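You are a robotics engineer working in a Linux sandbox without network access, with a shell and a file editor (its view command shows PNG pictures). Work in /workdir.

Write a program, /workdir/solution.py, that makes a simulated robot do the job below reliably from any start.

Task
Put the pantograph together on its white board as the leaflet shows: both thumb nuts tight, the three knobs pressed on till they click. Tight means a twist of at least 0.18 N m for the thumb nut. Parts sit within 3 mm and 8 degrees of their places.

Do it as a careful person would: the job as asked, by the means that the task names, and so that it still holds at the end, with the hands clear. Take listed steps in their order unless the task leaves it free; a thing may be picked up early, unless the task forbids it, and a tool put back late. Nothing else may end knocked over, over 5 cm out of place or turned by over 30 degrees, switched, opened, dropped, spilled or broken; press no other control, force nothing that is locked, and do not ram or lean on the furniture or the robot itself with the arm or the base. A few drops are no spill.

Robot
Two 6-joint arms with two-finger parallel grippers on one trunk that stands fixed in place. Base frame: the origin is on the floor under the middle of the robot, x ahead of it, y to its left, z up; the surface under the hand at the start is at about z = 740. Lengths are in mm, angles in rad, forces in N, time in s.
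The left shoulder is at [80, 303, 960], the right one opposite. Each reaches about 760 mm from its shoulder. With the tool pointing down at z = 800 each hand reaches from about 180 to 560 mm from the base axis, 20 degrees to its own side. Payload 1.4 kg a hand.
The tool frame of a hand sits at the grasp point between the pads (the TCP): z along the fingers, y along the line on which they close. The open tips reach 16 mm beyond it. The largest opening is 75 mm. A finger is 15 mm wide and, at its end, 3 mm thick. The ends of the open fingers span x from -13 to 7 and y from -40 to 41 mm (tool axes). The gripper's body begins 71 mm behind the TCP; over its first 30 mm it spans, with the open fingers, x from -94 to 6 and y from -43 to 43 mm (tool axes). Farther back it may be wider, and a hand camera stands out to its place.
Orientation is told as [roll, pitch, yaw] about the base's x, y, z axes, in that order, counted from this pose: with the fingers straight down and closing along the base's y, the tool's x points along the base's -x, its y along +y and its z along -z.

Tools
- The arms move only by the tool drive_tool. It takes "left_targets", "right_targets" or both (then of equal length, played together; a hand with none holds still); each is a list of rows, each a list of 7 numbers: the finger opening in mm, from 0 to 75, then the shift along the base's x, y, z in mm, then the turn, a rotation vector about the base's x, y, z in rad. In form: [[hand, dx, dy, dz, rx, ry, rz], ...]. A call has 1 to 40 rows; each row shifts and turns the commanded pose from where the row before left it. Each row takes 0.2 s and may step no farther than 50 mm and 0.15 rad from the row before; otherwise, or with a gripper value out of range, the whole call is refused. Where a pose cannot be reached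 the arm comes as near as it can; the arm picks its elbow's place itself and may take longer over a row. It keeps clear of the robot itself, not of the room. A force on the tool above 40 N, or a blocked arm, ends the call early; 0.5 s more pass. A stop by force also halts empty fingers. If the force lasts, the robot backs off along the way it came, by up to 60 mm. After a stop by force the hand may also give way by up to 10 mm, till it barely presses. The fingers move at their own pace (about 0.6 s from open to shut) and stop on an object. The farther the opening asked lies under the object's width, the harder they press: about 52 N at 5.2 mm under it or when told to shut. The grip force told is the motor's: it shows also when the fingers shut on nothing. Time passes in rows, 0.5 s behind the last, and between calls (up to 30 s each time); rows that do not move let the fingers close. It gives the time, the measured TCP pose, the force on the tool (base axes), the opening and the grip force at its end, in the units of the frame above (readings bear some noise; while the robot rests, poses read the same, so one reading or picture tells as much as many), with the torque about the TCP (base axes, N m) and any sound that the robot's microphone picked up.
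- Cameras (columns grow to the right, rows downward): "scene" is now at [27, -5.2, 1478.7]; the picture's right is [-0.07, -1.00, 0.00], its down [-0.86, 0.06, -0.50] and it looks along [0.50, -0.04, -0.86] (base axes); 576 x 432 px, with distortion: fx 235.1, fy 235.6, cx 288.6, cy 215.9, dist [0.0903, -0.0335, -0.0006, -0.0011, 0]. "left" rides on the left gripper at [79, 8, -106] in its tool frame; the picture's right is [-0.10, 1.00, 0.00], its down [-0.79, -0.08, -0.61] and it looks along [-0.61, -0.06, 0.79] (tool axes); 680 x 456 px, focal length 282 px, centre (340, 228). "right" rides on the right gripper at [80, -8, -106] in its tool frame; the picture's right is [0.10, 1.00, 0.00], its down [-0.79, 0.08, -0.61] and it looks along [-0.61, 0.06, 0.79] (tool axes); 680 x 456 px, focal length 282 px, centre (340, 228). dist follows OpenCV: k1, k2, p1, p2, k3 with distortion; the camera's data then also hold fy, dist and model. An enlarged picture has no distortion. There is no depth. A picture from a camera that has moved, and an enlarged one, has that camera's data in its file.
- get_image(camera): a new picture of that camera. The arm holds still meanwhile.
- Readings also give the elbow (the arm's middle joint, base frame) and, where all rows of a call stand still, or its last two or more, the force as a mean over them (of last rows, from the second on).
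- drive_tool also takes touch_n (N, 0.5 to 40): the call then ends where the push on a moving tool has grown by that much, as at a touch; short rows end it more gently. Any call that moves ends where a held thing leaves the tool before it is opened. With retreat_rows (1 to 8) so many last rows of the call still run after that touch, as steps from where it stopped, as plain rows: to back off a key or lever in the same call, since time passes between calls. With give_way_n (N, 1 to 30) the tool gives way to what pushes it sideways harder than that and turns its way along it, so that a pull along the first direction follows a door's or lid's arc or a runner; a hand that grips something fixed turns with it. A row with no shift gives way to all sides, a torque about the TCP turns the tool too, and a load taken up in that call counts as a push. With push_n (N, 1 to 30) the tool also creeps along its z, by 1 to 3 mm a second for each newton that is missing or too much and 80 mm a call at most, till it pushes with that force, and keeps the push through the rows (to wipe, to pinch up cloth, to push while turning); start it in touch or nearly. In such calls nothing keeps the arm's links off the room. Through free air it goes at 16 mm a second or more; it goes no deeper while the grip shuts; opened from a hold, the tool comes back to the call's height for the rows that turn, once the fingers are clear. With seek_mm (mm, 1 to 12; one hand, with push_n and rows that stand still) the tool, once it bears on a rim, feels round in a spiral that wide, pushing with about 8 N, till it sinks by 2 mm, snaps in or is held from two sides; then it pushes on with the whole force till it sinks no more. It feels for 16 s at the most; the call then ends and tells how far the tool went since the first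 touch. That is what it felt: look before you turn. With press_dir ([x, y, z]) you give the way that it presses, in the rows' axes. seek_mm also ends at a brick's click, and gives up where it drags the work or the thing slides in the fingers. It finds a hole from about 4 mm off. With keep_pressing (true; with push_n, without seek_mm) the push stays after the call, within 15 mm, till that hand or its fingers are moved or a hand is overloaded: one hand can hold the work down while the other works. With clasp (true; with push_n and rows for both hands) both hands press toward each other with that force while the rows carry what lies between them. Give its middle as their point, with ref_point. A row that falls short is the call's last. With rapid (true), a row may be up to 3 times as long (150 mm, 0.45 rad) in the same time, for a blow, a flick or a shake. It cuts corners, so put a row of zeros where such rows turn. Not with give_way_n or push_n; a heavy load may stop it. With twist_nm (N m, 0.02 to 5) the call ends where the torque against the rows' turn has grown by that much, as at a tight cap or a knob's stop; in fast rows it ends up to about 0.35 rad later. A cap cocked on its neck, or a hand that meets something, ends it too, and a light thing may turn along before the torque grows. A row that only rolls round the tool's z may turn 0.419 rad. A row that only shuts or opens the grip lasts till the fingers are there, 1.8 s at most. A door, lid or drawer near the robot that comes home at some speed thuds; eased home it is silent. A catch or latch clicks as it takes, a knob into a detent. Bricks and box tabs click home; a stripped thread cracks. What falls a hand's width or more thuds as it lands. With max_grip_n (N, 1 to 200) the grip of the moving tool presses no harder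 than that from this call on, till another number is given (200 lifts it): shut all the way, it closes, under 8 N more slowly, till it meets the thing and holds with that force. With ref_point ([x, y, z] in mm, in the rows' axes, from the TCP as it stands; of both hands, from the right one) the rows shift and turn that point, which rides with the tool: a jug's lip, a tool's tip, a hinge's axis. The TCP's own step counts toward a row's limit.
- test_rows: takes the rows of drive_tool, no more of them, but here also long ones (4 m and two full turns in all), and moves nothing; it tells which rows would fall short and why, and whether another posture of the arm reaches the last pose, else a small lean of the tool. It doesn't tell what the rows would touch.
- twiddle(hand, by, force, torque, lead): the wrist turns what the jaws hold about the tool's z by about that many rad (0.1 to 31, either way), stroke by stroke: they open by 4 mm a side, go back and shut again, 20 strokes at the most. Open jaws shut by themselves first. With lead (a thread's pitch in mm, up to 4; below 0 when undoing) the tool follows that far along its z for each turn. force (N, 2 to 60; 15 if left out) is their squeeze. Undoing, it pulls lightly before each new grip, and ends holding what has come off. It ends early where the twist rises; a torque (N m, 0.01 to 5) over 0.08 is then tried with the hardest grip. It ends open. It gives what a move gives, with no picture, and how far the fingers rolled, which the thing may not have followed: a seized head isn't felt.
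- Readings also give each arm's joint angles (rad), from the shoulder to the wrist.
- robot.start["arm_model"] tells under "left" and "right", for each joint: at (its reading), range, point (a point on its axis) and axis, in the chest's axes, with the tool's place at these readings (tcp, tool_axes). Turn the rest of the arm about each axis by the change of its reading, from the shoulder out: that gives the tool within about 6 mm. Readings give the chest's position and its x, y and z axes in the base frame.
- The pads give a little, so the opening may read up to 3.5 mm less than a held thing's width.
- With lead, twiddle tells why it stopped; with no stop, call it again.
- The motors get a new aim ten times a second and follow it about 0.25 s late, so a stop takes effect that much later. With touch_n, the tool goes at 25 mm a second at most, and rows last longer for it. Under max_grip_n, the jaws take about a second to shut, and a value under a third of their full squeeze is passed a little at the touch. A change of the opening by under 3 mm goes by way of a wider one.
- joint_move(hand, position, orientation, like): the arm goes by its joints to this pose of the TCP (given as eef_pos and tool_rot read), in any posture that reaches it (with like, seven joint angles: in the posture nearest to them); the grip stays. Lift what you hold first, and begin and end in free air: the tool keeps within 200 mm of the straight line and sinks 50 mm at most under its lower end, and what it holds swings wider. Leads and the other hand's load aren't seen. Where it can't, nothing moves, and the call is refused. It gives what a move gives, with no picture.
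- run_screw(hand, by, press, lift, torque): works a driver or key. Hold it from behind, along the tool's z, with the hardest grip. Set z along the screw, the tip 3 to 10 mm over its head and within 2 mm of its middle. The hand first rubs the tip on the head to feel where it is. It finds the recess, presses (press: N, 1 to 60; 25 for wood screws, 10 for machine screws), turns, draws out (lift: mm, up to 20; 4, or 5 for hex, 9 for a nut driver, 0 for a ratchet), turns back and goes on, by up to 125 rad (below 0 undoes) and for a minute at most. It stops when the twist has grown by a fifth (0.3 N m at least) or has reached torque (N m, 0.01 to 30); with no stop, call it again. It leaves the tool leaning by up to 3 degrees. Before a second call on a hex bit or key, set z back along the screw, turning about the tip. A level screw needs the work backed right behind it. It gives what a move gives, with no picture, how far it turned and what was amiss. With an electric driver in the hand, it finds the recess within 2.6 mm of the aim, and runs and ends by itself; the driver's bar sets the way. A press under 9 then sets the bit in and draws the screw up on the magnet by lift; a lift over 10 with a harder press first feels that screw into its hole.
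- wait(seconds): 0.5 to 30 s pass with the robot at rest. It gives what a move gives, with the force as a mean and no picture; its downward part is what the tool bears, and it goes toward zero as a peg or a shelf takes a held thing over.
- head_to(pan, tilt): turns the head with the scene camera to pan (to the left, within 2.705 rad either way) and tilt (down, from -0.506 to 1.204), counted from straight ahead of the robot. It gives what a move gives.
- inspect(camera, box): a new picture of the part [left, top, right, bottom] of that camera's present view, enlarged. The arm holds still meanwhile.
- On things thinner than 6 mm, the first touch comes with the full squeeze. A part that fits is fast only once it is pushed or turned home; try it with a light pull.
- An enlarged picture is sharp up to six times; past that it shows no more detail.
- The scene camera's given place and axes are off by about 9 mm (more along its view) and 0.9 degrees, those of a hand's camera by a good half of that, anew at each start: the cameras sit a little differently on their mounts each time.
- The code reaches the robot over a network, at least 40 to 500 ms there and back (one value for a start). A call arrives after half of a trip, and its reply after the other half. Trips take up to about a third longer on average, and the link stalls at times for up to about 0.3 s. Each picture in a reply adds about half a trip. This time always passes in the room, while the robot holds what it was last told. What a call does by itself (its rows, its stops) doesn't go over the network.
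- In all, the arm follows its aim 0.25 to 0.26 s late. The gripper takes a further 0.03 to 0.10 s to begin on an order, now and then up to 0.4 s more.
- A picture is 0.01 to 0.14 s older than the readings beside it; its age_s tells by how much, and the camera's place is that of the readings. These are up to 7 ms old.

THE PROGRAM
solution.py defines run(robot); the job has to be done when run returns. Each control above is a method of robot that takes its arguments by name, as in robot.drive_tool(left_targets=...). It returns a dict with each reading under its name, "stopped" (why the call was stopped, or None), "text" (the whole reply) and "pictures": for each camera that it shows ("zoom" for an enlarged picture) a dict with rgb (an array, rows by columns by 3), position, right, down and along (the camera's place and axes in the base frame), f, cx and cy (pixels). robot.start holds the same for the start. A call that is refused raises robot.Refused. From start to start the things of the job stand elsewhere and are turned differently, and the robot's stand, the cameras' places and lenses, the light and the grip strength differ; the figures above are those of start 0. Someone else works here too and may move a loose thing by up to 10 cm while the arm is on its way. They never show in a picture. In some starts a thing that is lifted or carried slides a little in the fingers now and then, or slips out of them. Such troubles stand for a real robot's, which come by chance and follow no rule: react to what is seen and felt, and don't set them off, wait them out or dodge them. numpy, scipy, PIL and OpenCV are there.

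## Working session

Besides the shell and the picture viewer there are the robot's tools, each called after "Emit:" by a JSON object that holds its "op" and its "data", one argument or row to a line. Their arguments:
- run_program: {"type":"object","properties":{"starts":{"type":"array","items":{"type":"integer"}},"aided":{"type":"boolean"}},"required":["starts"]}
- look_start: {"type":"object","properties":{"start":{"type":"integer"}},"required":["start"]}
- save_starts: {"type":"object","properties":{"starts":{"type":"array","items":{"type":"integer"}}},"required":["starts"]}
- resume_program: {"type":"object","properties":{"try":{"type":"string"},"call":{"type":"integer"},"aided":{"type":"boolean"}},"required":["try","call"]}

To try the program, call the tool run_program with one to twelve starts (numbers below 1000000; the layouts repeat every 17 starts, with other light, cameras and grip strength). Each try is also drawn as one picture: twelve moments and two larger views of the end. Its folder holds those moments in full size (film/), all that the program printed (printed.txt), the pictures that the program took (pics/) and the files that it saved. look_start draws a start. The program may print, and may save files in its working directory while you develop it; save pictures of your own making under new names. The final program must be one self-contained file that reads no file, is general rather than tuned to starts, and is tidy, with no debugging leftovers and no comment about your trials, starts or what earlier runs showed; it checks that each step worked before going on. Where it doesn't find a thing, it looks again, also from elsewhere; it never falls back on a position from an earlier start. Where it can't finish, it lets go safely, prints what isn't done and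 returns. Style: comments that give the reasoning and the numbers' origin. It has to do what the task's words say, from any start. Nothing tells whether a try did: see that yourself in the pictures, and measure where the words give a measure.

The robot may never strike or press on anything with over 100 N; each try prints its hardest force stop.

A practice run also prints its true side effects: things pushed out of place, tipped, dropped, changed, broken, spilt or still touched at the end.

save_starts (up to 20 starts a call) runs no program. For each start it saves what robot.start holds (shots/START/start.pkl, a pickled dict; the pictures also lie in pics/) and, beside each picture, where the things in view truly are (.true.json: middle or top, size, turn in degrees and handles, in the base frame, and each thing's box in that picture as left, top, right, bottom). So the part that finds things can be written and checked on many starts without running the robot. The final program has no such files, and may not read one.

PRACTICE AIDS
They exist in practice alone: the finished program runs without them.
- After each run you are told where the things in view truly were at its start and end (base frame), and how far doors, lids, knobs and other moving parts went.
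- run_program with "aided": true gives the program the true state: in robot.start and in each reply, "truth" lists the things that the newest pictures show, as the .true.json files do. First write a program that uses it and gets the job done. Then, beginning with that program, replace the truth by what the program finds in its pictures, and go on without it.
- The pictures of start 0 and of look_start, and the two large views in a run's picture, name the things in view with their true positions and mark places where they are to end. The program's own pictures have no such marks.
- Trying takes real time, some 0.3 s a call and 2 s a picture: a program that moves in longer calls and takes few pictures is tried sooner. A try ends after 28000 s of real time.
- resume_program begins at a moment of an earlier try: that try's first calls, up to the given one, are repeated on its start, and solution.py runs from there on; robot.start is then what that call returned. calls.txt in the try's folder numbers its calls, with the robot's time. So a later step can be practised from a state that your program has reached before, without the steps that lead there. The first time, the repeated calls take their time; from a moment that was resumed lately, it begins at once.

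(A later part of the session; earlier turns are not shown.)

Emit:
{"op": "run_program", "data": {
  "starts": [100,101,102,103,104,105,106,107,108,109,110,111],
  "aided": true
}}

```text
start 100: the program ran to its end; ended at 1553 s after 954 calls; force stops 0; side effects: none; picture: runs/022_start100/film.png
truly, at the start (base frame, mm): threaded foot middle [548.0, -305.0, 765.0], turned 171.0 degrees; threaded foot middle [309.0, -301.0, 765.0], turned -138.0 degrees; pivot foot middle [468.0, -340.0, 765.0], turned -135.0 degrees; pivot foot middle [286.0, -425.0, 765.0], turned -78.0 degrees; long bar middle [503.0, 306.0, 756.0], turned -13.0 degrees; short bar middle [515.0, 357.0, 756.0], turned -13.0 degrees; long bar middle [527.0, 407.0, 756.0], turned -13.0 degrees; short bar middle [539.0, 458.0, 756.0], turned -13.0 degrees; lead holder middle [459.0, -268.0, 782.0], turned -75.0 degrees; ring weight middle [251.0, -217.0, 745.0], turned 75.0 degrees; thumb nut middle [450.0, -434.0, 748.0], turned 40.0 degrees; thumb nut middle [276.0, -353.0, 748.0], turned -2.0 degrees; pivot knob middle [367.0, -301.0, 749.0], turned 162.0 degrees; pivot knob middle [379.0, -194.0, 749.0], turned 32.0 degrees; anchor knob middle [561.0, -222.0, 749.0], turned 89.0 degrees; holder block middle [459.0, -268.0, 762.0], turned -75.0 degrees
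truly, at the end (base frame, mm): threaded foot middle [403.0, -38.0, 779.0], turned 178.0 degrees; threaded foot middle [403.0, 117.0, 779.0], turned -3.0 degrees; pivot foot middle [497.0, 40.0, 779.0], turned -90.0 degrees; pivot foot middle [309.0, 40.0, 779.0], turned 89.0 degrees; long bar middle [403.0, 118.0, 779.0], turned -40.0 degrees; short bar middle [355.0, 1.0, 778.0], turned -40.0 degrees; long bar middle [403.0, -38.0, 787.0], turned 40.0 degrees; short bar middle [356.0, 79.0, 788.0], turned 39.0 degrees; lead holder middle [309.0, -116.0, 789.0], turned -39.0 degrees; ring weight middle [310.0, -115.0, 817.0], turned 23.0 degrees; thumb nut middle [403.0, -38.0, 800.0], turned 70.0 degrees; thumb nut middle [403.0, 117.0, 800.0], turned 98.0 degrees; pivot knob middle [309.0, 40.0, 801.0], turned -131.0 degrees; pivot knob middle [497.0, 40.0, 801.0], turned 46.0 degrees; anchor knob middle [309.0, 195.0, 792.0], turned 157.0 degrees; brass collar middle [317.0, 720.0, 744.0], turned 63.0 degrees
The pantograph is put together.

start 101: the program ran to its end; ended at 1851 s after 1125 calls; force stops 0; side effects: none; picture: runs/022_start101/film.png
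truly, at the start (base frame, mm): threaded foot middle [366.0, -342.0, 765.0], turned 41.0 degrees; threaded foot middle [318.0, -216.0, 765.0], turned 126.0 degrees; pivot foot middle [508.0, -273.0, 765.0], turned 132.0 degrees; pivot foot middle [380.0, -287.0, 765.0], turned -12.0 degrees; long bar middle [468.0, 383.0, 756.0], turned 28.0 degrees; short bar middle [444.0, 429.0, 756.0], turned 28.0 degrees; long bar middle [420.0, 475.0, 756.0], turned 28.0 degrees; short bar middle [395.0, 521.0, 756.0], turned 28.0 degrees; lead holder middle [437.0, -328.0, 782.0], turned -76.0 degrees; ring weight middle [674.0, -101.0, 745.0], turned -45.0 degrees; thumb nut middle [742.0, -251.0, 748.0], turned 170.0 degrees; thumb nut middle [420.0, -231.0, 748.0], turned 13.0 degrees; pivot knob middle [437.0, -144.0, 749.0], turned 75.0 degrees; pivot knob middle [317.0, -283.0, 749.0], turned -4.0 degrees; anchor knob middle [532.0, -193.0, 749.0], turned -161.0 degrees; bar rest middle [432.0, 452.0, 746.0], turned -62.0 degrees
truly, at the end (base frame, mm): threaded foot middle [453.0, 13.0, 779.0], turned 88.0 degrees; pivot foot middle [547.0, 91.0, 779.0], turned -180.0 degrees; long bar middle [453.0, 168.0, 779.0], turned -40.0 degrees; short bar middle [406.0, 51.0, 778.0], turned -39.0 degrees; long bar middle [453.0, 13.0, 787.0], turned 40.0 degrees; short bar middle [406.0, 128.0, 788.0], turned 40.0 degrees; ring weight middle [359.0, -66.0, 817.0], turned -37.0 degrees; thumb nut middle [453.0, 13.0, 800.0], turned -176.0 degrees; thumb nut middle [453.0, 168.0, 800.0], turned 54.0 degrees; pivot knob middle [547.0, 91.0, 801.0], turned 101.0 degrees; pivot knob middle [359.0, 90.0, 801.0], turned -7.0 degrees; anchor knob middle [359.0, 245.0, 792.0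], turned -87.0 degrees; bar rest middle [432.0, 452.0, 746.0], turned -62.0 degrees; brass collar middle [367.0, 770.0, 744.0], turned 63.0 degrees; holder block middle [436.0, -328.0, 762.0], turned -76.0 degrees; top handle middle [477.0, 760.0, 773.0], turned 90.0 degrees
The pantograph is put together.

start 102: the program ran to its end; ended at 1733 s after 1058 calls; force stops 0; side effects: none; picture: runs/022_start102/film.png
truly, at the start (base frame, mm): threaded foot middle [334.0, -416.0, 765.0], turned -76.0 degrees; threaded foot middle [484.0, -352.0, 765.0], turned 39.0 degrees; pivot foot middle [342.0, -471.0, 765.0], turned 64.0 degrees; pivot foot middle [449.0, -406.0, 765.0], turned 64.0 degrees; long bar middle [509.0, 238.0, 756.0], turned 10.0 degrees; short bar middle [500.0, 289.0, 756.0], turned 10.0 degrees; long bar middle [492.0, 340.0, 756.0], turned 10.0 degrees; short bar middle [483.0, 392.0, 756.0], turned 10.0 degrees; lead holder middle [574.0, -387.0, 782.0], turned -99.0 degrees; ring weight middle [302.0, -356.0, 745.0], turned 57.0 degrees; thumb nut middle [681.0, -420.0, 748.0], turned 154.0 degrees; thumb nut middle [410.0, -461.0, 748.0], turned 54.0 degrees; pivot knob middle [292.0, -287.0, 749.0], turned -11.0 degrees; pivot knob middle [401.0, -357.0, 749.0], turned 10.0 degrees; anchor knob middle [393.0, -406.0, 749.0], turned -72.0 degrees; bar rest middle [496.0, 315.0, 746.0], turned -80.0 degrees
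truly, at the end (base frame, mm): threaded foot middle [453.0, -137.0, 779.0], turned -2.0 degrees; threaded foot middle [453.0, 18.0, 779.0], turned 87.0 degrees; pivot foot middle [359.0, -60.0, 779.0], turned -180.0 degrees; long bar middle [453.0, 18.0, 779.0], turned -39.0 degrees; short bar middle [406.0, -99.0, 778.0], turned -39.0 degrees; long bar middle [454.0, -138.0, 787.0], turned -140.0 degrees; short bar middle [406.0, -20.0, 788.0], turned 39.0 degrees; lead holder middle [359.0, -216.0, 789.0], turned -70.0 degrees; ring weight middle [358.0, -215.0, 817.0], turned 152.0 degrees; thumb nut middle [453.0, -138.0, 800.0], turned 140.0 degrees; thumb nut middle [453.0, 18.0, 800.0], turned 97.0 degrees; pivot knob middle [359.0, -60.0, 801.0], turned -34.0 degrees; pivot knob middle [547.0, -60.0, 801.0], turned 50.0 degrees; anchor knob middle [359.0, 95.0, 792.0], turned -4.0 degrees; brass collar middle [367.0, 620.0, 744.0], turned 63.0 degrees; top handle middle [477.0, 610.0, 773.0], turned 90.0 degrees
The pantograph is put together.

start 103: the program ran to its end; ended at 2346 s after 1238 calls; force stops 0; side effects: none; picture: runs/022_start103/film.png
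truly, at the start (base frame, mm): threaded foot middle [352.0, -210.0, 765.0], turned -108.0 degrees; threaded foot middle [501.0, -216.0, 765.0], turned 59.0 degrees; pivot foot middle [441.0, -345.0, 765.0], turned 116.0 degrees; pivot foot middle [344.0, -423.0, 765.0], turned -42.0 degrees; long bar middle [468.0, 325.0, 756.0], turned 4.0 degrees; short bar middle [465.0, 376.0, 756.0], turned 4.0 degrees; long bar middle [461.0, 428.0, 756.0], turned 4.0 degrees; short bar middle [458.0, 480.0, 756.0], turned 4.0 degrees; lead holder middle [534.0, -350.0, 782.0], turned -120.0 degrees; ring weight middle [532.0, -273.0, 745.0], turned 85.0 degrees; thumb nut middle [391.0, -421.0, 748.0], turned -76.0 degrees; thumb nut middle [675.0, -288.0, 748.0], turned -118.0 degrees; pivot knob middle [666.0, -1.0, 749.0], turned 150.0 degrees; pivot knob middle [481.0, -287.0, 749.0], turned -30.0 degrees; anchor knob middle [422.0, -190.0, 749.0], turned -108.0 degrees; bar rest middle [463.0, 402.0, 746.0], turned -86.0 degrees
truly, at the end (base frame, mm): threaded foot middle [503.0, -38.0, 779.0], turned -92.0 degrees; pivot foot middle [597.0, 40.0, 779.0], turned -180.0 degrees; long bar middle [503.0, 117.0, 779.0], turned -39.0 degrees; short bar middle [456.0, 1.0, 778.0], turned -39.0 degrees; long bar middle [503.0, -38.0, 787.0], turned 40.0 degrees; short bar middle [456.0, 79.0, 788.0], turned 39.0 degrees; lead holder middle [409.0, -116.0, 789.0], turned -79.0 degrees; ring weight middle [409.0, -115.0, 817.0], turned 110.0 degrees; thumb nut middle [503.0, -38.0, 800.0], turned -59.0 degrees; thumb nut middle [503.0, 118.0, 800.0], turned -67.0 degrees; pivot knob middle [597.0, 40.0, 801.0], turned 126.0 degrees; pivot knob middle [409.0, 40.0,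 801.0], turned 7.0 degrees; anchor knob middle [409.0, 195.0, 792.0], turned -59.0 degrees; bar rest middle [463.0, 402.0, 746.0], turned -86.0 degrees; brass collar middle [417.0, 720.0, 744.0], turned 63.0 degrees; top handle middle [527.0, 710.0, 773.0], turned 90.0 degrees
The pantograph is put together.

start 104: the program ran to its end; ended at 1637 s after 1062 calls; force stops 0; side effects: none; picture: runs/022_start104/film.png
truly, at the start (base frame, mm): threaded foot middle [547.0, -348.0, 765.0], turned 52.0 degrees; threaded foot middle [441.0, -191.0, 765.0], turned -16.0 degrees; pivot foot middle [399.0, -242.0, 765.0], turned 62.0 degrees; pivot foot middle [528.0, -301.0, 765.0], turned -43.0 degrees; long bar middle [453.0, 325.0, 756.0], turned -7.0 degrees; short bar middle [459.0, 376.0, 756.0], turned -7.0 degrees; long bar middle [466.0, 428.0, 756.0], turned -7.0 degrees; short bar middle [472.0, 480.0, 756.0], turned -7.0 degrees; lead holder middle [449.0, -348.0, 782.0], turned -120.0 degrees; ring weight middle [304.0, -242.0, 745.0], turned 5.0 degrees; thumb nut middle [524.0, -403.0, 748.0], turned -85.0 degrees; thumb nut middle [376.0, -344.0, 748.0], turned -49.0 degrees; pivot knob middle [556.0, -230.0, 749.0], turned -86.0 degrees; pivot knob middle [286.0, -419.0, 749.0], turned 60.0 degrees; anchor knob middle [415.0, -412.0, 749.0], turned -5.0 degrees; holder block middle [449.0, -348.0, 762.0], turned -120.0 degrees
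truly, at the end (base frame, mm): threaded foot middle [453.0, -38.0, 779.0], turned 88.0 degrees; threaded foot middle [453.0, 118.0, 779.0], turned -2.0 degrees; pivot foot middle [547.0, 40.0, 779.0], turned 90.0 degrees; pivot foot middle [358.0, 39.0, 779.0], turned 0.0 degrees; long bar middle [453.0, 117.0, 779.0], turned -39.0 degrees; short bar middle [406.0, 1.0, 778.0], turned -39.0 degrees; long bar middle [453.0, -38.0, 787.0], turned -140.0 degrees; short bar middle [406.0, 78.0, 788.0], turned 39.0 degrees; ring weight middle [359.0, -116.0, 817.0], turned -29.0 degrees; thumb nut middle [453.0, -38.0, 800.0], turned -72.0 degrees; thumb nut middle [453.0, 118.0, 800.0], turned -21.0 degrees; pivot knob middle [547.0, 40.0, 801.0], turned -58.0 degrees; pivot knob middle [358.0, 39.0, 801.0], turned -178.0 degrees; anchor knob middle [359.0, 195.0, 792.0], turned 50.0 degrees; brass collar middle [367.0, 720.0, 744.0], turned 63.0 degrees; bar rest middle [462.0, 402.0, 746.0], turned -97.0 degrees
Trouble: the anchor knob is not where it was.
The pantograph is put together.

start 105: the program ran to its end; ended at 1730 s after 999 calls; force stops 0; side effects: none; picture: runs/022_start105/film.png
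truly, at the start (base frame, mm): threaded foot middle [513.0, -259.0, 765.0], turned -37.0 degrees; threaded foot middle [380.0, -435.0, 765.0], turned 84.0 degrees; pivot foot middle [385.0, -292.0, 765.0], turned -107.0 degrees; pivot foot middle [269.0, -304.0, 765.0], turned 35.0 degrees; long bar middle [333.0, 272.0, 756.0], turned -11.0 degrees; short bar middle [343.0, 323.0, 756.0], turned -11.0 degrees; long bar middle [353.0, 375.0, 756.0], turned -11.0 degrees; short bar middle [363.0, 426.0, 756.0], turned -11.0 degrees; lead holder middle [295.0, -377.0, 782.0], turned -90.0 degrees; ring weight middle [477.0, -469.0, 745.0], turned -62.0 degrees; thumb nut middle [318.0, -272.0, 748.0], turned -93.0 degrees; thumb nut middle [626.0, -231.0, 748.0], turned 67.0 degrees; pivot knob middle [374.0, -343.0, 749.0], turned -69.0 degrees; pivot knob middle [241.0, -362.0, 749.0], turned -71.0 degrees; anchor knob middle [449.0, -375.0, 749.0], turned -17.0 degrees; bar rest middle [348.0, 349.0, 746.0], turned -101.0 degrees
truly, at the end (base frame, mm): threaded foot middle [353.0, -87.0, 779.0], turned 178.0 degrees; pivot foot middle [259.0, -10.0, 779.0], turned -180.0 degrees; long bar middle [354.0, 68.0, 779.0], turned -40.0 degrees; short bar middle [306.0, -49.0, 778.0], turned -39.0 degrees; long bar middle [353.0, -88.0, 787.0], turned -140.0 degrees; short bar middle [306.0, 29.0, 788.0], turned 39.0 degrees; lead holder middle [260.0, -166.0, 789.0], turned 11.0 degrees; ring weight middle [260.0, -165.0, 817.0], turned -6.0 degrees; thumb nut middle [353.0, 68.0, 800.0], turned -125.0 degrees; thumb nut middle [353.0, -88.0, 800.0], turned -1.0 degrees; pivot knob middle [447.0, -10.0, 801.0], turned -16.0 degrees; pivot knob middle [259.0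, -10.0, 801.0], turned 68.0 degrees; anchor knob middle [259.0, 145.0, 792.0], turned 49.0 degrees; brass collar middle [267.0, 670.0, 744.0], turned 63.0 degrees; holder block middle [295.0, -377.0, 762.0], turned -90.0 degrees; top handle middle [377.0, 660.0, 773.0], turned 90.0 degrees
The pantograph is put together.

start 106: the program ran to its end; ended at 1709 s after 1058 calls; force stops 0; side effects: none; picture: runs/022_start106/film.png
truly, at the start (base frame, mm): threaded foot middle [272.0, -313.0, 765.0], turned -37.0 degrees; threaded foot middle [407.0, -263.0, 765.0], turned 84.0 degrees; pivot foot middle [378.0, -344.0, 765.0], turned 143.0 degrees; pivot foot middle [545.0, -304.0, 765.0], turned -143.0 degrees; long bar middle [482.0, 262.0, 756.0], turned -2.0 degrees; short bar middle [484.0, 314.0, 756.0], turned -2.0 degrees; long bar middle [486.0, 366.0, 756.0], turned -2.0 degrees; short bar middle [487.0, 417.0, 756.0], turned -2.0 degrees; lead holder middle [430.0, -439.0, 782.0], turned -110.0 degrees; thumb nut middle [647.0, -278.0, 748.0], turned 122.0 degrees; thumb nut middle [316.0, -368.0, 748.0], turned 105.0 degrees; pivot knob middle [548.0, -362.0, 749.0], turned 133.0 degrees; pivot knob middle [354.0, -483.0, 749.0], turned 169.0 degrees; anchor knob middle [351.0, -274.0, 749.0], turned -174.0 degrees; bar rest middle [485.0, 340.0, 746.0], turned -92.0 degrees; holder block middle [430.0, -439.0, 762.0], turned -110.0 degrees
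truly, at the end (base frame, mm): threaded foot middle [403.0, -87.0, 779.0], turned 88.0 degrees; threaded foot middle [403.0, 68.0, 779.0], turned 87.0 degrees; pivot foot middle [497.0, -10.0, 779.0], turned -90.0 degrees; long bar middle [403.0, 67.0, 779.0], turned -39.0 degrees; short bar middle [356.0, -49.0, 778.0], turned -39.0 degrees; long bar middle [403.0, -87.0, 787.0], turned 39.0 degrees; short bar middle [356.0, 29.0, 788.0], turned 39.0 degrees; ring weight middle [309.0, -165.0, 817.0], turned -59.0 degrees; thumb nut middle [403.0, 68.0, 800.0], turned 96.0 degrees; thumb nut middle [403.0, -87.0, 800.0], turned 147.0 degrees; pivot knob middle [497.0, -10.0, 801.0], turned 172.0 degrees; pivot knob middle [309.0, -10.0, 801.0], turned -117.0 degrees; anchor knob middle [309.0, 145.0, 792.0], turned -124.0 degrees; brass collar middle [317.0, 670.0, 744.0], turned 63.0 degrees; holder block middle [429.0, -439.0, 762.0], turned -110.0 degrees; top handle middle [427.0, 660.0, 773.0], turned 90.0 degrees
The pantograph is put together.

start 107: the program ran to its end; ended at 1478 s after 1005 calls; force stops 0; side effects: none; picture: runs/022_start107/film.png
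truly, at the start (base frame, mm): threaded foot middle [355.0, -338.0, 765.0], turned -62.0 degrees; threaded foot middle [527.0, -433.0, 765.0], turned -166.0 degrees; pivot foot middle [680.0, -234.0, 765.0], turned -5.0 degrees; pivot foot middle [442.0, -297.0, 765.0], turned 150.0 degrees; long bar middle [506.0, 344.0, 756.0], turned 26.0 degrees; short bar middle [484.0, 391.0, 756.0], turned 26.0 degrees; long bar middle [461.0, 438.0, 756.0], turned 26.0 degrees; short bar middle [439.0, 485.0, 756.0], turned 26.0 degrees; ring weight middle [411.0, -232.0, 745.0], turned 131.0 degrees; thumb nut middle [469.0, -415.0, 748.0], turned 115.0 degrees; thumb nut middle [305.0, -206.0, 748.0], turned 161.0 degrees; pivot knob middle [305.0, -377.0, 749.0], turned -144.0 degrees; pivot knob middle [541.0, -195.0, 749.0], turned -33.0 degrees; anchor knob middle [398.0, -293.0, 749.0], turned -179.0 degrees; bar rest middle [472.0, 414.0, 746.0], turned -64.0 degrees; pantograph board middle [447.0, 40.0, 767.0], turned -90.0 degrees
truly, at the end (base frame, mm): threaded foot middle [453.0, 118.0, 779.0], turned -3.0 degrees; threaded foot middle [453.0, -38.0, 779.0], turned -92.0 degrees; pivot foot middle [547.0, 40.0, 779.0], turned 0.0 degrees; pivot foot middle [359.0, 40.0, 779.0], turned 180.0 degrees; long bar middle [453.0, 117.0, 779.0], turned -39.0 degrees; short bar middle [406.0, 1.0, 778.0], turned -39.0 degrees; long bar middle [453.0, -37.0, 787.0], turned 39.0 degrees; short bar middle [406.0, 79.0, 788.0], turned 39.0 degrees; ring weight middle [358.0, -115.0, 817.0], turned 162.0 degrees; thumb nut middle [453.0, -38.0, 800.0], turned 132.0 degrees; thumb nut middle [453.0, 118.0, 800.0], turned 169.0 degrees; pivot knob middle [359.0,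 40.0, 801.0], turned -42.0 degrees; pivot knob middle [547.0, 40.0, 801.0], turned 0.0 degrees; anchor knob middle [359.0, 195.0, 792.0], turned -121.0 degrees; brass collar middle [367.0, 720.0, 744.0], turned 63.0 degrees; bar rest middle [472.0, 414.0, 746.0], turned -64.0 degrees
The pantograph is put together.

start 108: the program ran to its end; ended at 1804 s after 1035 calls; force stops 0; side effects: none; picture: runs/022_start108/film.png
truly, at the start (base frame, mm): threaded foot middle [452.0, -191.0, 765.0], turned 106.0 degrees; threaded foot middle [482.0, -376.0, 765.0], turned -147.0 degrees; pivot foot middle [570.0, -304.0, 765.0], turned 67.0 degrees; pivot foot middle [306.0, -272.0, 765.0], turned -72.0 degrees; long bar middle [399.0, 342.0, 756.0], turned -17.0 degrees; short bar middle [415.0, 392.0, 756.0], turned -17.0 degrees; long bar middle [430.0, 441.0, 756.0], turned -17.0 degrees; short bar middle [445.0, 491.0, 756.0], turned -17.0 degrees; lead holder middle [647.0, -298.0, 782.0], turned -120.0 degrees; ring weight middle [481.0, -330.0, 745.0], turned 103.0 degrees; thumb nut middle [546.0, -223.0, 748.0], turned 175.0 degrees; thumb nut middle [390.0, -291.0, 748.0], turned -76.0 degrees; pivot knob middle [406.0, -345.0, 749.0], turned -40.0 degrees; pivot knob middle [501.0, -446.0, 749.0], turned 105.0 degrees; anchor knob middle [650.0, -362.0, 749.0], turned -23.0 degrees; pantograph board middle [447.0, 40.0, 767.0], turned -90.0 degrees
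truly, at the end (base frame, mm): threaded foot middle [453.0, 118.0, 779.0], turned 177.0 degrees; pivot foot middle [547.0, 40.0, 779.0], turned 90.0 degrees; pivot foot middle [359.0, 40.0, 779.0], turned -90.0 degrees; long bar middle [453.0, 117.0, 779.0], turned -39.0 degrees; short bar middle [406.0, 1.0, 778.0], turned -39.0 degrees; long bar middle [453.0, -37.0, 787.0], turned -141.0 degrees; short bar middle [406.0, 79.0, 788.0], turned 39.0 degrees; ring weight middle [359.0, -116.0, 817.0], turned 132.0 degrees; thumb nut middle [453.0, 118.0, 800.0], turned -178.0 degrees; thumb nut middle [453.0, -37.0, 800.0], turned -73.0 degrees; pivot knob middle [547.0, 40.0, 801.0], turned 13.0 degrees; pivot knob middle [359.0, 40.0, 801.0], turned 174.0 degrees; anchor knob middle [359.0, 195.0, 792.0], turned 42.0 degrees; brass collar middle [367.0, 720.0, 744.0], turned 63.0 degrees; bar rest middle [422.0, 417.0, 746.0], turned -107.0 degrees; top handle middle [477.0, 710.0, 773.0], turned 90.0 degrees
The pantograph is put together.

start 109: the program ran to its end; ended at 1974 s after 958 calls; force stops 0; side effects: none; picture: runs/022_start109/film.png
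truly, at the start (base frame, mm): threaded foot middle [528.0, -73.0, 765.0], turned 18.0 degrees; threaded foot middle [229.0, -279.0, 765.0], turned 154.0 degrees; pivot foot middle [500.0, -257.0, 765.0], turned -134.0 degrees; pivot foot middle [343.0, -326.0, 765.0], turned 73.0 degrees; long bar middle [350.0, 411.0, 756.0], turned -11.0 degrees; short bar middle [359.0, 462.0, 756.0], turned -11.0 degrees; long bar middle [369.0, 513.0, 756.0], turned -11.0 degrees; short bar middle [379.0, 564.0, 756.0], turned -11.0 degrees; lead holder middle [422.0, -268.0, 782.0], turned -104.0 degrees; ring weight middle [343.0, -91.0, 745.0], turned -156.0 degrees; thumb nut middle [528.0, -23.0, 748.0], turned -130.0 degrees; thumb nut middle [236.0, -114.0, 748.0], turned -145.0 degrees; pivot knob middle [331.0, -172.0, 749.0], turned 42.0 degrees; pivot knob middle [577.0, -44.0, 749.0], turned 34.0 degrees; anchor knob middle [420.0, -162.0, 749.0], turned -112.0 degrees; pantograph board middle [347.0, 140.0, 767.0], turned -90.0 degrees
truly, at the end (base frame, mm): threaded foot middle [353.0, 217.0, 779.0], turned -3.0 degrees; long bar middle [353.0, 217.0, 779.0], turned -39.0 degrees; short bar middle [306.0, 101.0, 778.0], turned -39.0 degrees; long bar middle [353.0, 63.0, 787.0], turned 39.0 degrees; short bar middle [306.0, 179.0, 788.0], turned 39.0 degrees; ring weight middle [258.0, -15.0, 817.0], turned -163.0 degrees; thumb nut middle [353.0, 217.0, 800.0], turned -159.0 degrees; thumb nut middle [353.0, 62.0, 800.0], turned -129.0 degrees; pivot knob middle [259.0, 140.0, 801.0], turned 78.0 degrees; pivot knob middle [447.0, 140.0, 801.0], turned 76.0 degrees; anchor knob middle [259.0, 295.0, 792.0], turned 23.0 degrees; bar rest middle [364.0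, 487.0, 746.0], turned -101.0 degrees; brass collar middle [267.0, 820.0, 744.0], turned 63.0 degrees; top handle middle [377.0, 810.0, 773.0], turned 90.0 degrees; holder block middle [422.0, -268.0, 762.0], turned -104.0 degrees; short spacer middle [317.0, 900.0, 744.0], turned -73.0 degrees
The pantograph is put together.

start 110: the program ran to its end; ended at 1727 s after 1086 calls; force stops 0; side effects: none; picture: runs/022_start110/film.png
truly, at the start (base frame, mm): threaded foot middle [292.0, -314.0, 765.0], turned -78.0 degrees; threaded foot middle [249.0, -352.0, 765.0], turned -24.0 degrees; pivot foot middle [550.0, -390.0, 765.0], turned 179.0 degrees; pivot foot middle [347.0, -321.0, 765.0], turned 17.0 degrees; long bar middle [348.0, 235.0, 756.0], turned 3.0 degrees; short bar middle [346.0, 287.0, 756.0], turned 3.0 degrees; long bar middle [343.0, 339.0, 756.0], turned 3.0 degrees; short bar middle [341.0, 391.0, 756.0], turned 3.0 degrees; lead holder middle [469.0, -349.0, 782.0], turned -60.0 degrees; ring weight middle [212.0, -541.0, 745.0], turned -21.0 degrees; thumb nut middle [281.0, -457.0, 748.0], turned 6.0 degrees; thumb nut middle [606.0, -320.0, 748.0], turned 24.0 degrees; pivot knob middle [429.0, -427.0, 749.0], turned 141.0 degrees; pivot knob middle [580.0, -474.0, 749.0], turned -58.0 degrees; anchor knob middle [391.0, -522.0, 749.0], turned -89.0 degrees; bar rest middle [345.0, 313.0, 746.0], turned -87.0 degrees
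truly, at the end (base frame, mm): threaded foot middle [353.0, 18.0, 779.0], turned -93.0 degrees; threaded foot middle [353.0, -137.0, 779.0], turned 88.0 degrees; long bar middle [354.0, 18.0, 779.0], turned -39.0 degrees; short bar middle [306.0, -99.0, 778.0], turned -39.0 degrees; long bar middle [354.0, -137.0, 787.0], turned -140.0 degrees; short bar middle [306.0, -21.0, 788.0], turned 39.0 degrees; lead holder middle [260.0, -215.0, 789.0], turned -2.0 degrees; ring weight middle [261.0, -215.0, 817.0], turned 41.0 degrees; thumb nut middle [353.0, -138.0, 800.0], turned 71.0 degrees; thumb nut middle [353.0, 18.0, 800.0], turned 45.0 degrees; pivot knob middle [447.0, -60.0, 801.0], turned -169.0 degrees; pivot knob middle [259.0, -60.0, 801.0], turned 65.0 degrees; anchor knob middle [259.0, 95.0, 792.0], turned -4.0 degrees; brass collar middle [267.0, 620.0, 744.0], turned 63.0 degrees; top handle middle [377.0, 610.0, 773.0], turned 90.0 degrees; short spacer middle [317.0, 700.0, 744.0], turned -73.0 degrees
Trouble: the long bar has slipped out of the fingers.
Trouble: the thumb nut is not where it was.
The pantograph is put together.

start 111: the program ran to its end; ended at 2011 s after 1169 calls; force stops 0; side effects: none; picture: runs/022_start111/film.png
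truly, at the start (base frame, mm): threaded foot middle [297.0, -447.0, 765.0], turned 175.0 degrees; threaded foot middle [309.0, -251.0, 765.0], turned 49.0 degrees; pivot foot middle [357.0, -445.0, 765.0], turned -103.0 degrees; pivot foot middle [199.0, -239.0, 765.0], turned -4.0 degrees; long bar middle [323.0, 262.0, 756.0], turned -19.0 degrees; short bar middle [340.0, 311.0, 756.0], turned -19.0 degrees; long bar middle [357.0, 360.0, 756.0], turned -19.0 degrees; short bar middle [374.0, 410.0, 756.0], turned -19.0 degrees; lead holder middle [325.0, -341.0, 782.0], turned -89.0 degrees; ring weight middle [402.0, -378.0, 745.0], turned 31.0 degrees; thumb nut middle [598.0, -238.0, 748.0], turned 134.0 degrees; thumb nut middle [489.0, -366.0, 748.0], turned -47.0 degrees; pivot knob middle [403.0, -267.0, 749.0], turned -105.0 degrees; pivot knob middle [205.0, -354.0, 749.0], turned 12.0 degrees; anchor knob middle [516.0, -189.0, 749.0], turned 76.0 degrees; pantograph board middle [347.0, -10.0, 767.0], turned -90.0 degrees
truly, at the end (base frame, mm): threaded foot middle [353.0, -87.0, 779.0], turned -92.0 degrees; threaded foot middle [353.0, 68.0, 779.0], turned 87.0 degrees; pivot foot middle [258.0, -10.0, 779.0], turned 0.0 degrees; long bar middle [353.0, 68.0, 779.0], turned -39.0 degrees; short bar middle [305.0, -49.0, 778.0], turned -39.0 degrees; long bar middle [353.0, -87.0, 787.0], turned -141.0 degrees; short bar middle [306.0, 30.0, 788.0], turned 39.0 degrees; ring weight middle [259.0, -165.0, 817.0], turned 74.0 degrees; thumb nut middle [353.0, 68.0, 800.0], turned 51.0 degrees; thumb nut middle [353.0, -88.0, 800.0], turned -46.0 degrees; pivot knob middle [447.0, -9.0, 801.0], turned -80.0 degrees; pivot knob middle [258.0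, -10.0, 801.0], turned 75.0 degrees; anchor knob middle [259.0, 145.0, 792.0], turned -98.0 degrees; brass collar middle [267.0, 670.0, 744.0], turned 63.0 degrees; top handle middle [377.0, 660.0, 773.0], turned 90.0 degrees; bar rest middle [348.0, 336.0, 746.0], turned -109.0 degrees
Trouble: the anchor knob has slipped out of the fingers.
The pantograph is put together.
```

```bash
cd /workdir/dev; python3 ls.py 22; cd ../runs; for d in 022_*; do awk '/STATE 14/{f=1} f' $d/log.txt | grep -E 'sits|centred|check' | tail -3 | sed 's/  */ /g; s/^\[[^]]*\]//' | cut -c1-60 | tr '\n' ' '; echo; done
```

```text
start100 [954 1552s] real 2092 sits {7: 2} looks 312221112213222
      557/s8 STOP stopped in row 24 (left hand): the torque grew by the amount asked; the commanded pose is 
      719/s9 STOP stopped in row 25 (right hand): the torque grew by the amount asked; the commanded pose is
start101 [1125 1849s] real 2378 sits {7: 2, 8: 2} looks 524141121132222
      606/s8 STOP stopped in row 25 (left hand): the torque grew by the amount asked; the commanded pose is 
      621/s8 STOP stopped in row 3 (left hand): the torque grew by the amount asked; the commanded pose is n
      813/s9 STOP stopped in row 25 (right hand): the torque grew by the amount asked; the commanded pose is
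      825/s9 STOP stopped in row 2 (right hand): the torque grew by the amount asked; the commanded pose is 
start102 [1058 1732s] real 2364 sits {6: 2, 8: 2} looks 223111122221112 219co:anchk.03
      219/s3 forget anchor knob [ -53.3 -347.3 -5.3]
      266/s4 forget anchor knob [ 12.8 -379.4 -6.5]
      314/s5 forget anchor knob [ 12.7 -379.3 -6.4]
      367/s6 forget anchor knob [ 12.8 -379.3 -6.5]
      444/s7 forget anchor knob [ 12.7 -379.3 -6.4]
      604/s8 STOP stopped in row 22 (right hand): the torque grew by the amount asked; the commanded pose is
      626/s8 STOP stopped in row 2 (right hand): the torque grew by the amount asked; the commanded pose is 
      647/s8 forget anchor knob [ 12.7 -379.3 -6.4]
start103 [1238 2342s] real 2944 sits {8: 2} looks 322222321122122
      728/s8 STOP stopped in row 24 (left hand): the torque grew by the amount asked; the commanded pose is 
      959/s9 STOP stopped in row 4 (right hand): the torque grew by the amount asked; the commanded pose is 
start104 [1062 1636s] real 2203 sits {7: 4, 8: 4, 12: 2} looks 411211231115221 816si:anchk.14 829ch:anchk.23 832ch:anchk.3
      614/s8 STOP stopped in row 26 (left hand): the torque grew by the amount asked; the commanded pose is 
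      627/s8 STOP stopped in row 2 (left hand): the torque grew by the amount asked; the commanded pose is n
      790/s9 STOP stopped in row 25 (right hand): the torque grew by the amount asked; the commanded pose is
      816/s10 TROUBLE the anchor knob is not where it was
      832/s10 NOT IN PLACE anchor knob (anchor)
      836/s10 examine anchor knob 0.88 388 [ 61.7 -472.2 -9.9] 0.01
start105 [999 1728s] real 2232 sits {} looks 211212111123222
      558/s8 STOP stopped in row 25 (right hand): the torque grew by the amount asked; the commanded pose is
      750/s9 STOP stopped in row 26 (right hand): the torque grew by the amount asked; the commanded pose is
      762/s9 STOP stopped in row 2 (right hand): the torque grew by the amount asked; the commanded pose is 
start106 [1058 1707s] real 2222 sits {7: 2, 8: 2} looks 221111221141222
      623/s8 STOP stopped in row 26 (right hand): the torque grew by the amount asked; the commanded pose is
      636/s8 STOP stopped in row 2 (right hand): the torque grew by the amount asked; the commanded pose is 
      804/s9 STOP stopped in row 25 (right hand): the torque grew by the amount asked; the commanded pose is
      816/s9 STOP stopped in row 2 (right hand): the torque grew by the amount asked; the commanded pose is 
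start107 [1005 1478s] real 1961 sits {8: 2} looks 322212212153221
      579/s8 STOP stopped in row 25 (left hand): the torque grew by the amount asked; the commanded pose is 
      746/s9 STOP stopped in row 25 (right hand): the torque grew by the amount asked; the commanded pose is
      759/s9 STOP stopped in row 2 (right hand): the torque grew by the amount asked; the commanded pose is 
start108 [1035 1802s] real 2276 sits {8: 6} looks 221112111135221
      587/s8 STOP stopped in row 26 (left hand): the torque grew by the amount asked; the commanded pose is 
      599/s8 STOP stopped in row 2 (left hand): the torque grew by the amount asked; the commanded pose is n
      766/s9 STOP stopped in row 24 (right hand): the torque grew by the amount asked; the commanded pose is
      780/s9 STOP stopped in row 2 (right hand): the torque grew by the amount asked; the commanded pose is 
start109 [958 1969s] real 2417 sits {9: 2} looks 323521222121222 165co:pivof.57 214co:pivok.0 214co:pivof.58 274co:pivof.57 318co:pivof.57
      214/s2 forget pivot knob [ 231. -184.2 -5.2]
      274/s3 forget pivot knob [ 249.3 -272. -5.8]
      318/s4 forget pivot knob [ 249.3 -272. -5.8]
      361/s5 forget pivot knob [ 249.3 -272. -5.8]
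      404/s6 forget pivot knob [ 249.3 -272. -5.8]
      451/s7 forget pivot knob [ 249.3 -272. -5.8]
      568/s8 STOP stopped in row 25 (left hand): the torque grew by the amount asked; the commanded pose is 
      585/s8 forget pivot knob [ 249.3 -272. -5.8]
start110 [1086 1726s] real 2228 sits {6: 2} looks 312222121222222 261ch:longb.05 264ch:longb.07 497si:thumn.05 510ch:thumn.21 513ch:thumn.19
      248/s4 STOP stopped in row 10 (left hand): the held thing left the tool; the commanded pose is now the
      248/s4 TROUBLE the long bar has slipped out of the fingers
      264/s4 NOT IN PLACE long bar (anchor, left, far)
      267/s4 examine long bar 0.76 472 [ 21.8 239.4 -9.9] 0.01
      497/s8 TROUBLE the thumb nut is not where it was
      513/s8 NOT IN PLACE thumb nut (left)
      517/s8 examine thumb nut 0.86 466 [ 203.9 -243.8 -7.4] 0.01
      661/s8 STOP stopped in row 24 (right hand): the torque grew by the amount asked; the commanded pose is
start111 [1169 2009s] real 2576 sits {8: 9} looks 133211114243222 906ch:anchk.22 909ch:anchk.28
      649/s8 STOP stopped in row 26 (right hand): the torque grew by the amount asked; the commanded pose is
      662/s8 STOP stopped in row 24 (right hand): the torque grew by the amount asked; the commanded pose is
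      677/s8 STOP stopped in row 13 (right hand): the torque grew by the amount asked; the commanded pose is
      841/s9 STOP stopped in row 26 (right hand): the torque grew by the amount asked; the commanded pose is
      857/s9 STOP stopped in row 2 (right hand): the torque grew by the amount asked; the commanded pose is 
      892/s10 STOP stopped in row 9 (right hand): the held thing left the tool; the commanded pose is now the
      892/s10 TROUBLE the anchor knob has slipped out of the fingers
      909/s10 NOT IN PLACE anchor knob (anchor)
 sits (0, 0) [ 0.4 -0. -1. ] [-15. 16.8 0.9]  centred [1.1 0.6 3.4]  check ring weight 0.88 416 [ 1.5 0.3 -0.9 -2.9 10.5 0. ] 
 sits (0, 0) [-0.3 0.2 -0.8] [-12.5 13.3 1.2]  centred [ 0.4 -0.3 0.5]  check ring weight 0.91 431 [ 0. -0.5 -0.8 8. -13.6 0. ] 
 sits (0, 0) [ 1.1 0.7 -1.4] [-8. 15.6 -0.7]  centred [-0.2 -0.1 4.2]  check ring weight 0.93 437 [ -0.3 0.2 -0.8 3.1 -16.8 0. ] 
 sits (0, 0) [ 0.4 0.6 -0.6] [-8.7 16.5 -2. ]  centred [-0.5 0.2 1.7]  check ring weight 0.86 431 [-0.1 0.5 -0.6 -3.2 0.6 0. ] 
 sits (0, 0) [ 1.1 -0.1 -0.8] [-17.6 12.2 -3.9]  centred [-0.8 0.9 2.7]  check ring weight 0.93 430 [ 0.2 -0. -1. 5.6 -8.9 0. ] 
 sits (0, 0) [ 0.5 0.1 -0.7] [-16.5 25.8 -0. ]  centred [1. 0.3 1.9]  check ring weight 0.94 433 [ 1.2 0.4 -0.4 -9.1 10. 0. ] 
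 sits (0, 0) [ 0.9 1.2 -1. ] [-9.4 17.5 1.1]  centred [0.4 0.3 2.8]  check ring weight 0.94 425 [ 0.3 0.9 -0.7 13.7 -3.9 0. ] 
 sits (0, 0) [ 0. 0.6 -1. ] [-9.6 18.4 -0. ]  centred [-0.4 -0. 2.2]  check ring weight 0.92 431 [ -0.4 0.5 -1.1 6.7 -15.5 0. ] 
 sits (0, 0) [ 0.6 1.4 -1.1] [-8.9 13. -0.8]  centred [0.1 0.1 2.1]  check ring weight 0.91 432 [ 0.2 -0.3 -0.5 1.1 -0.7 0. ] 
 sits (0, 0) [ 0.4 0.7 -0.7] [-14.7 5.1 0.1]  centred [-0.4 -0.3 0.4]  check ring weight 0.93 435 [ -1.4 0.2 -0.4 6.3 -16.5 0. ] 
 sits (0, 0) [ 1. 0.8 -0.8] [-5.5 30.7 -2.6]  centred [1.9 0.3 2.3]  check ring weight 0.88 429 [ 1.9 0.4 -0.6 -7.4 12.1 0. ] 
 sits (0, 0) [ 1.1 0.8 -1. ] [-5. 28.3 3. ]  centred [0.7 0.9 2.2]  check ring weight 0.91 428 [ 0.1 0.8 -1. 1.8 1.9 0. ] 
```

```bash
cd /workdir/dev; ./lg 22 111 600 700 ' st \| align' | head -30; echo; for s in 100 101 102 103 104 105 106 107 108 109 110 111; do echo -n "$s "; grep twist ../runs/022_start$s/log.txt | sed 's/  */ /g; s/^\[[^]]*\] twist//; s/\] \[.*/]/' | tr '\n' ' '; echo; done
```

```text
[601] stroke [-0.4 1.3 0.3] [ 1. -2.5 -1.1] [-9. 0. 4.] [ 0.5 -0.6 1.1] 25.5
[606] check thumb nut 0.79 468 [ -0.1 0. -0.1 -4.7 -10.1 0. ]
[606] nut z [0.7 0.2 4.4]
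[611] stroke [-0.5 0.4 -1.2] [-1.1 0.5 -2.3] [-1. 2. 2.] [-2.2 -1.1 1.8] 25.5
[618] stroke [ 0. -0.1 0.5] [-0.4 0.2 -0.9] [ 3. -4. 5.] [-2.6 -2.3 1.1] 26.0
[626] stroke [0.3 1. 0.2] [-1.4 0.2 -1.6] [ 2. -2. 4.] [-2.1 -2.4 1.9] 25.5
[633] stroke [0. 0.4 0.2] [-0.6 -0.5 -0.7] [-1. -5. 8.] [-3.4 -2.5 2.7] 25.8
[645] check thumb nut 0.79 468 [ 0. 0. 0.1 -4.1 -10.6 0. ]
[645] nut z [0.7 0.2 1.7]
[649] STOP stopped in row 26 (right hand): the torque grew by the amount asked; the commanded pose is now the measured one
[653] twist [-339. 8. 17. 14. 22.] [ 2. -15.1 2.8 -16.5 8.9 -35.3]
[653] stroke [ 0.8 -0.9 -4.1] [-0.2 -1.2 -3.9] [-1. 2. 22.] [1.5 1.5 1.8] 25.8
[662] STOP stopped in row 24 (right hand): the torque grew by the amount asked; the commanded pose is now the measured one
[668] twist [-324. 18. 37. 44. 26. 42. 42.] [ 2. -24.4 8.1 -23.9 10.5 -66.3]
[668] stroke [1.2 1.5 0.1] [-0. -1. -0.9] [-6. 11. 42.] [0. 0.6 2.4] 25.5
[677] STOP stopped in row 13 (right hand): the torque grew by the amount asked; the commanded pose is now the measured one
[681] twist [-157. 14. 15. 45. 69.] [ 2.6 -12. -9.4 -4.7 -15.6 -91.8]
[681] stroke [ 1.2 1.2 -2.3] [-0.3 -0.5 -2.3] [ 3. 11. 69.] [ 0.6 -0.8 0.8] 25.8
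[686] check thumb nut 0.83 466 [ -1.3 -1.1 0.7 -11.7 17.9 0. ]
[693] STATE 9
[693] PLAN thumb nut right [ 142.8 -356.9 -6. ] [ 6.4 -77.8 38. ] 16.0 (0.0, 0.22, 0) [0.2 0.2] [ 1.5 -0. ] [1.9 0. ]
[696] sight thumb nut 0.75 464 [-4.8 -1. -3.3] 0.03
[699] sight thumb nut 0.86 466 [ 0.1 0.6 -0.1] 0.02

100  [-326. 14. 21. 33. 37. 46.]  [-324. 17. 24. 24. 34. 36. 41. 47.] 
101  [-332. 13. 33. 28. 40. 29.]  [-24. 18. 51.]  [-343. 13. 25. 26.]  [-3. 16. 47.] 
102  [-282. 7. 11. 20. 16. 16. 17. 16. 17. 16. 17. 19. 19. 17. 19.]  [-1. 26. 64.]  [-328. 18. 23. 29. 33. 46.] 
103  [-327. 14. 27. 42. 43. 35. 46.]  [-39. 23. 28. 42. 41. 56.] 
104  [-331. 25. 26. 29. 32. 45.]  [-4. 15. 44. 59.]  [-322. 9. 32. 31. 32. 36. 44. 52.] 
105  [-327. 25. 23. 26. 45. 38. 48.]  [-337. 15. 29. 35. 37.]  [-4. 22. 49.] 
106  [-331. 13. 21. 37. 31. 23.]  [-4. 19. 38. 50.]  [-340. 13. 35. 27. 35.]  [-3. 21. 51.] 
107  [-327. 18. 32. 30. 36. 41. 59.]  [-335. 14. 25. 33. 35. 44.]  [-3. 8. 55.] 
108  [-340. 15. 25. 30. 38.]  [-2. 24. 50.]  [-325. 15. 20. 28. 36. 43. 44.]  [-4. 20. 24. 36. 45. 56.] 
109  [-326. 15. 26. 35. 34. 46.]  [-323. 12. 21. 33. 37. 38. 42. 48.] 
110  [-320. 15. 33. 34. 41. 43. 46.]  [-325. 25. 34. 29. 37. 43. 48.] 
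111  [-339. 8. 17. 14. 22.]  [-324. 18. 37. 44. 26. 42. 42.]  [-157. 14. 15. 45. 69.]  [-315. 14. 15. 17. 24. 21. 25. 36. 34.]  [-3. 21. 63.] 
```

```bash
cd /workdir/dev; awk '/STATE 8/{f=1} /TIGHTEN/{f=0} f' ../runs/022_start111/log.txt | grep -v ' st ' | sed 's/  */ /g' | cut -c1-150 | head -50; awk '/STATE 8/{f=1} /TIGHTEN/{f=0} f' ../runs/022_start108/log.txt | grep -v ' st \|align' | sed 's/  */ /g' | cut -c1-150 | head -30
```

```text
[433 743s] STATE 8
[433 743s] PLAN thumb nut right [ 252.5 -229.1 -6.1] [ 6.4 77.8 38. ] 16.0 (0.3, 0.38, 0) [0.4 0.4] [ 1. -0.1] [ 1.5 -0. ]
[437 758s] sight thumb nut 0.83 464 [-3.6 -1.2 -3.5] -0.02
[440 763s] sight thumb nut 0.88 468 [-0.3 -0.2 -0.5] -0.0
[443 769s] at grasp [-0.3 0.6 -0.4] [ 9.7 -3.1 0.8]
[449 782s] measure [0.97] 442 [-0. -0.1 -0.6 6.4 5.5 -0.8] 25.8
[449 782s] seat left 0.89 100 [ 0.4 1.2 -0.7]
[449 782s] aside [-0.1 -1.7 2.9] [ 0.6 -6.5 -1.9 11.8 4.6 -8.8]
[453 787s] align [9.8 3.3 3.8 3.7]
[455 787s] measure [0.97] 443 [ 0. -0. -0.1 0.6 -0.3 -0.1] 25.8
[455 787s] seat left 0.89 100 [ 0.5 1.1 -0.7]
[455 787s] aside [1.3 0.6 2.6] [ 0.9 -7.4 4. -6.3 6.6 2.2]
[456 789s] align [4.2 1.1]
[462 795s] sits (0, 0) [ 0.1 -0.2 11.9] [ 1.9 -3.4 -1.7]
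[464 797s] align [1.4]
[468 802s] sits (1, 0) [-0.1 0.1 12. ] [ 1.9 -3.4 2.3]
[473 806s] align [7.8 6.7 2.6 2.4]
[477 810s] sits (-1, 0) [ 0. 1.6 12.1] [ 5.3 -3.7 1. ]
[482 816s] align [2.6 4.6 8.2 5. ]
[486 820s] sits (0, 1) [ 1.3 0.5 11.8] [ 0.7 -8.3 1.4]
[491 825s] align [7.2 8.7 4.6 2.2]
[496 831s] sits (0, -1) [-0. 1.3 12.3] [ 6.5 -2.2 -2.2]
[499 834s] align [6. 2.5]
[504 839s] sits (2, 0) [-0.5 -0.8 11.7] [ 2.1 3.4 -1.4]
[508 843s] align [6.1 3.7 1.9]
[513 848s] sits (-2, 0) [ 1.5 1.7 12. ] [ 9.6 -4.7 -0.2]
[518 852s] measure [0.97] 442 [-0.1 0.1 0.1 -6.2 0.4 0.6] 25.8
[518 852s] seat left 0.86 108 [ 0.5 1.1 -0.7]
[518 852s] aside [-2.8 -2.8 -0. ] [-2.3 -1.8 -0.4 17.3 -7.8 1.9]
[521 856s] align [16.9 2.9 5.6 2.5]
[523 856s] measure [0.96] 442 [ 0. -0. -0. 0.7 -0.7 -0.2] 25.8
[523 856s] seat left 0.86 100 [ 0.6 1.1 -0.6]
[523 856s] aside [ 0.9 -0.1 2.2] [-2.3 -5.4 0.9 -0.3 -1.5 0.3]
[524 858s] align [4.4 1.7]
[530 864s] sits (0, 0) [ 0.6 0.2 11.8] [9.4 2.8 1.1]
[536 870s] align [9.5 5.6 4.5 3.5]
[543 878s] sits (1, 0) [-0.5 -1.7 7. ] [-6.2 13.5 -1.3]
[548 883s] check thumb nut 0.87 468 [-0.6 -0.4 4.4 -8.3 9.5 0. ]
[415 703s] STATE 8
[415 703s] PLAN thumb nut right [ 100.2 -263.2 -6.1] [ 6.4 77.8 38. ] 16.0 (0.6, 0.5, 0) [0.5 0.5] [1.6 0. ] [ 1. -0.]
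[418 714s] sight thumb nut 0.88 466 [-3.3 -1.6 -2.9] -0.01
[421 720s] sight thumb nut 0.91 510 [-1.1 1.3 1.5] 0.01
[425 726s] at grasp [-1.2 0.2 -0.1] [12.4 5.2 0.8]
[431 739s] measure [0.98] 433 [-0.5 -0.1 0.2 8.5 -1.1 -0.7] 25.4
[431 739s] seat left 0.94 104 [0.7 0.6 0.2]
[431 739s] aside [ 0.6 -0.9 3.4] [ 1.3 -7.6 1.5 3.5 9.5 -1.7]
[439 749s] sits (0, 0) [-0.2 1.1 12.6] [ 1.4 -10.8 -0.2]
[449 760s] sits (1, 0) [-0.5 0.4 12.4] [ 2.8 -6.2 0.2]
[458 769s] sits (-1, 0) [ 1.1 1.6 12.1] [ 5.1 -9.6 -2.3]
[468 780s] sits (0, 1) [ 0.8 0.9 12.4] [ 1.4 -10.8 2.8]
[479 792s] sits (0, -1) [-0.1 1.1 11.9] [ 2.8 -6.2 -0.8]
[492 806s] sits (2, 0) [-1. -1.8 7.9] [-8.9 -1.5 -2.1]
[497 811s] check thumb nut 0.91 510 [-0.4 -1.2 4.8 -7.5 7.9 0. ]
```

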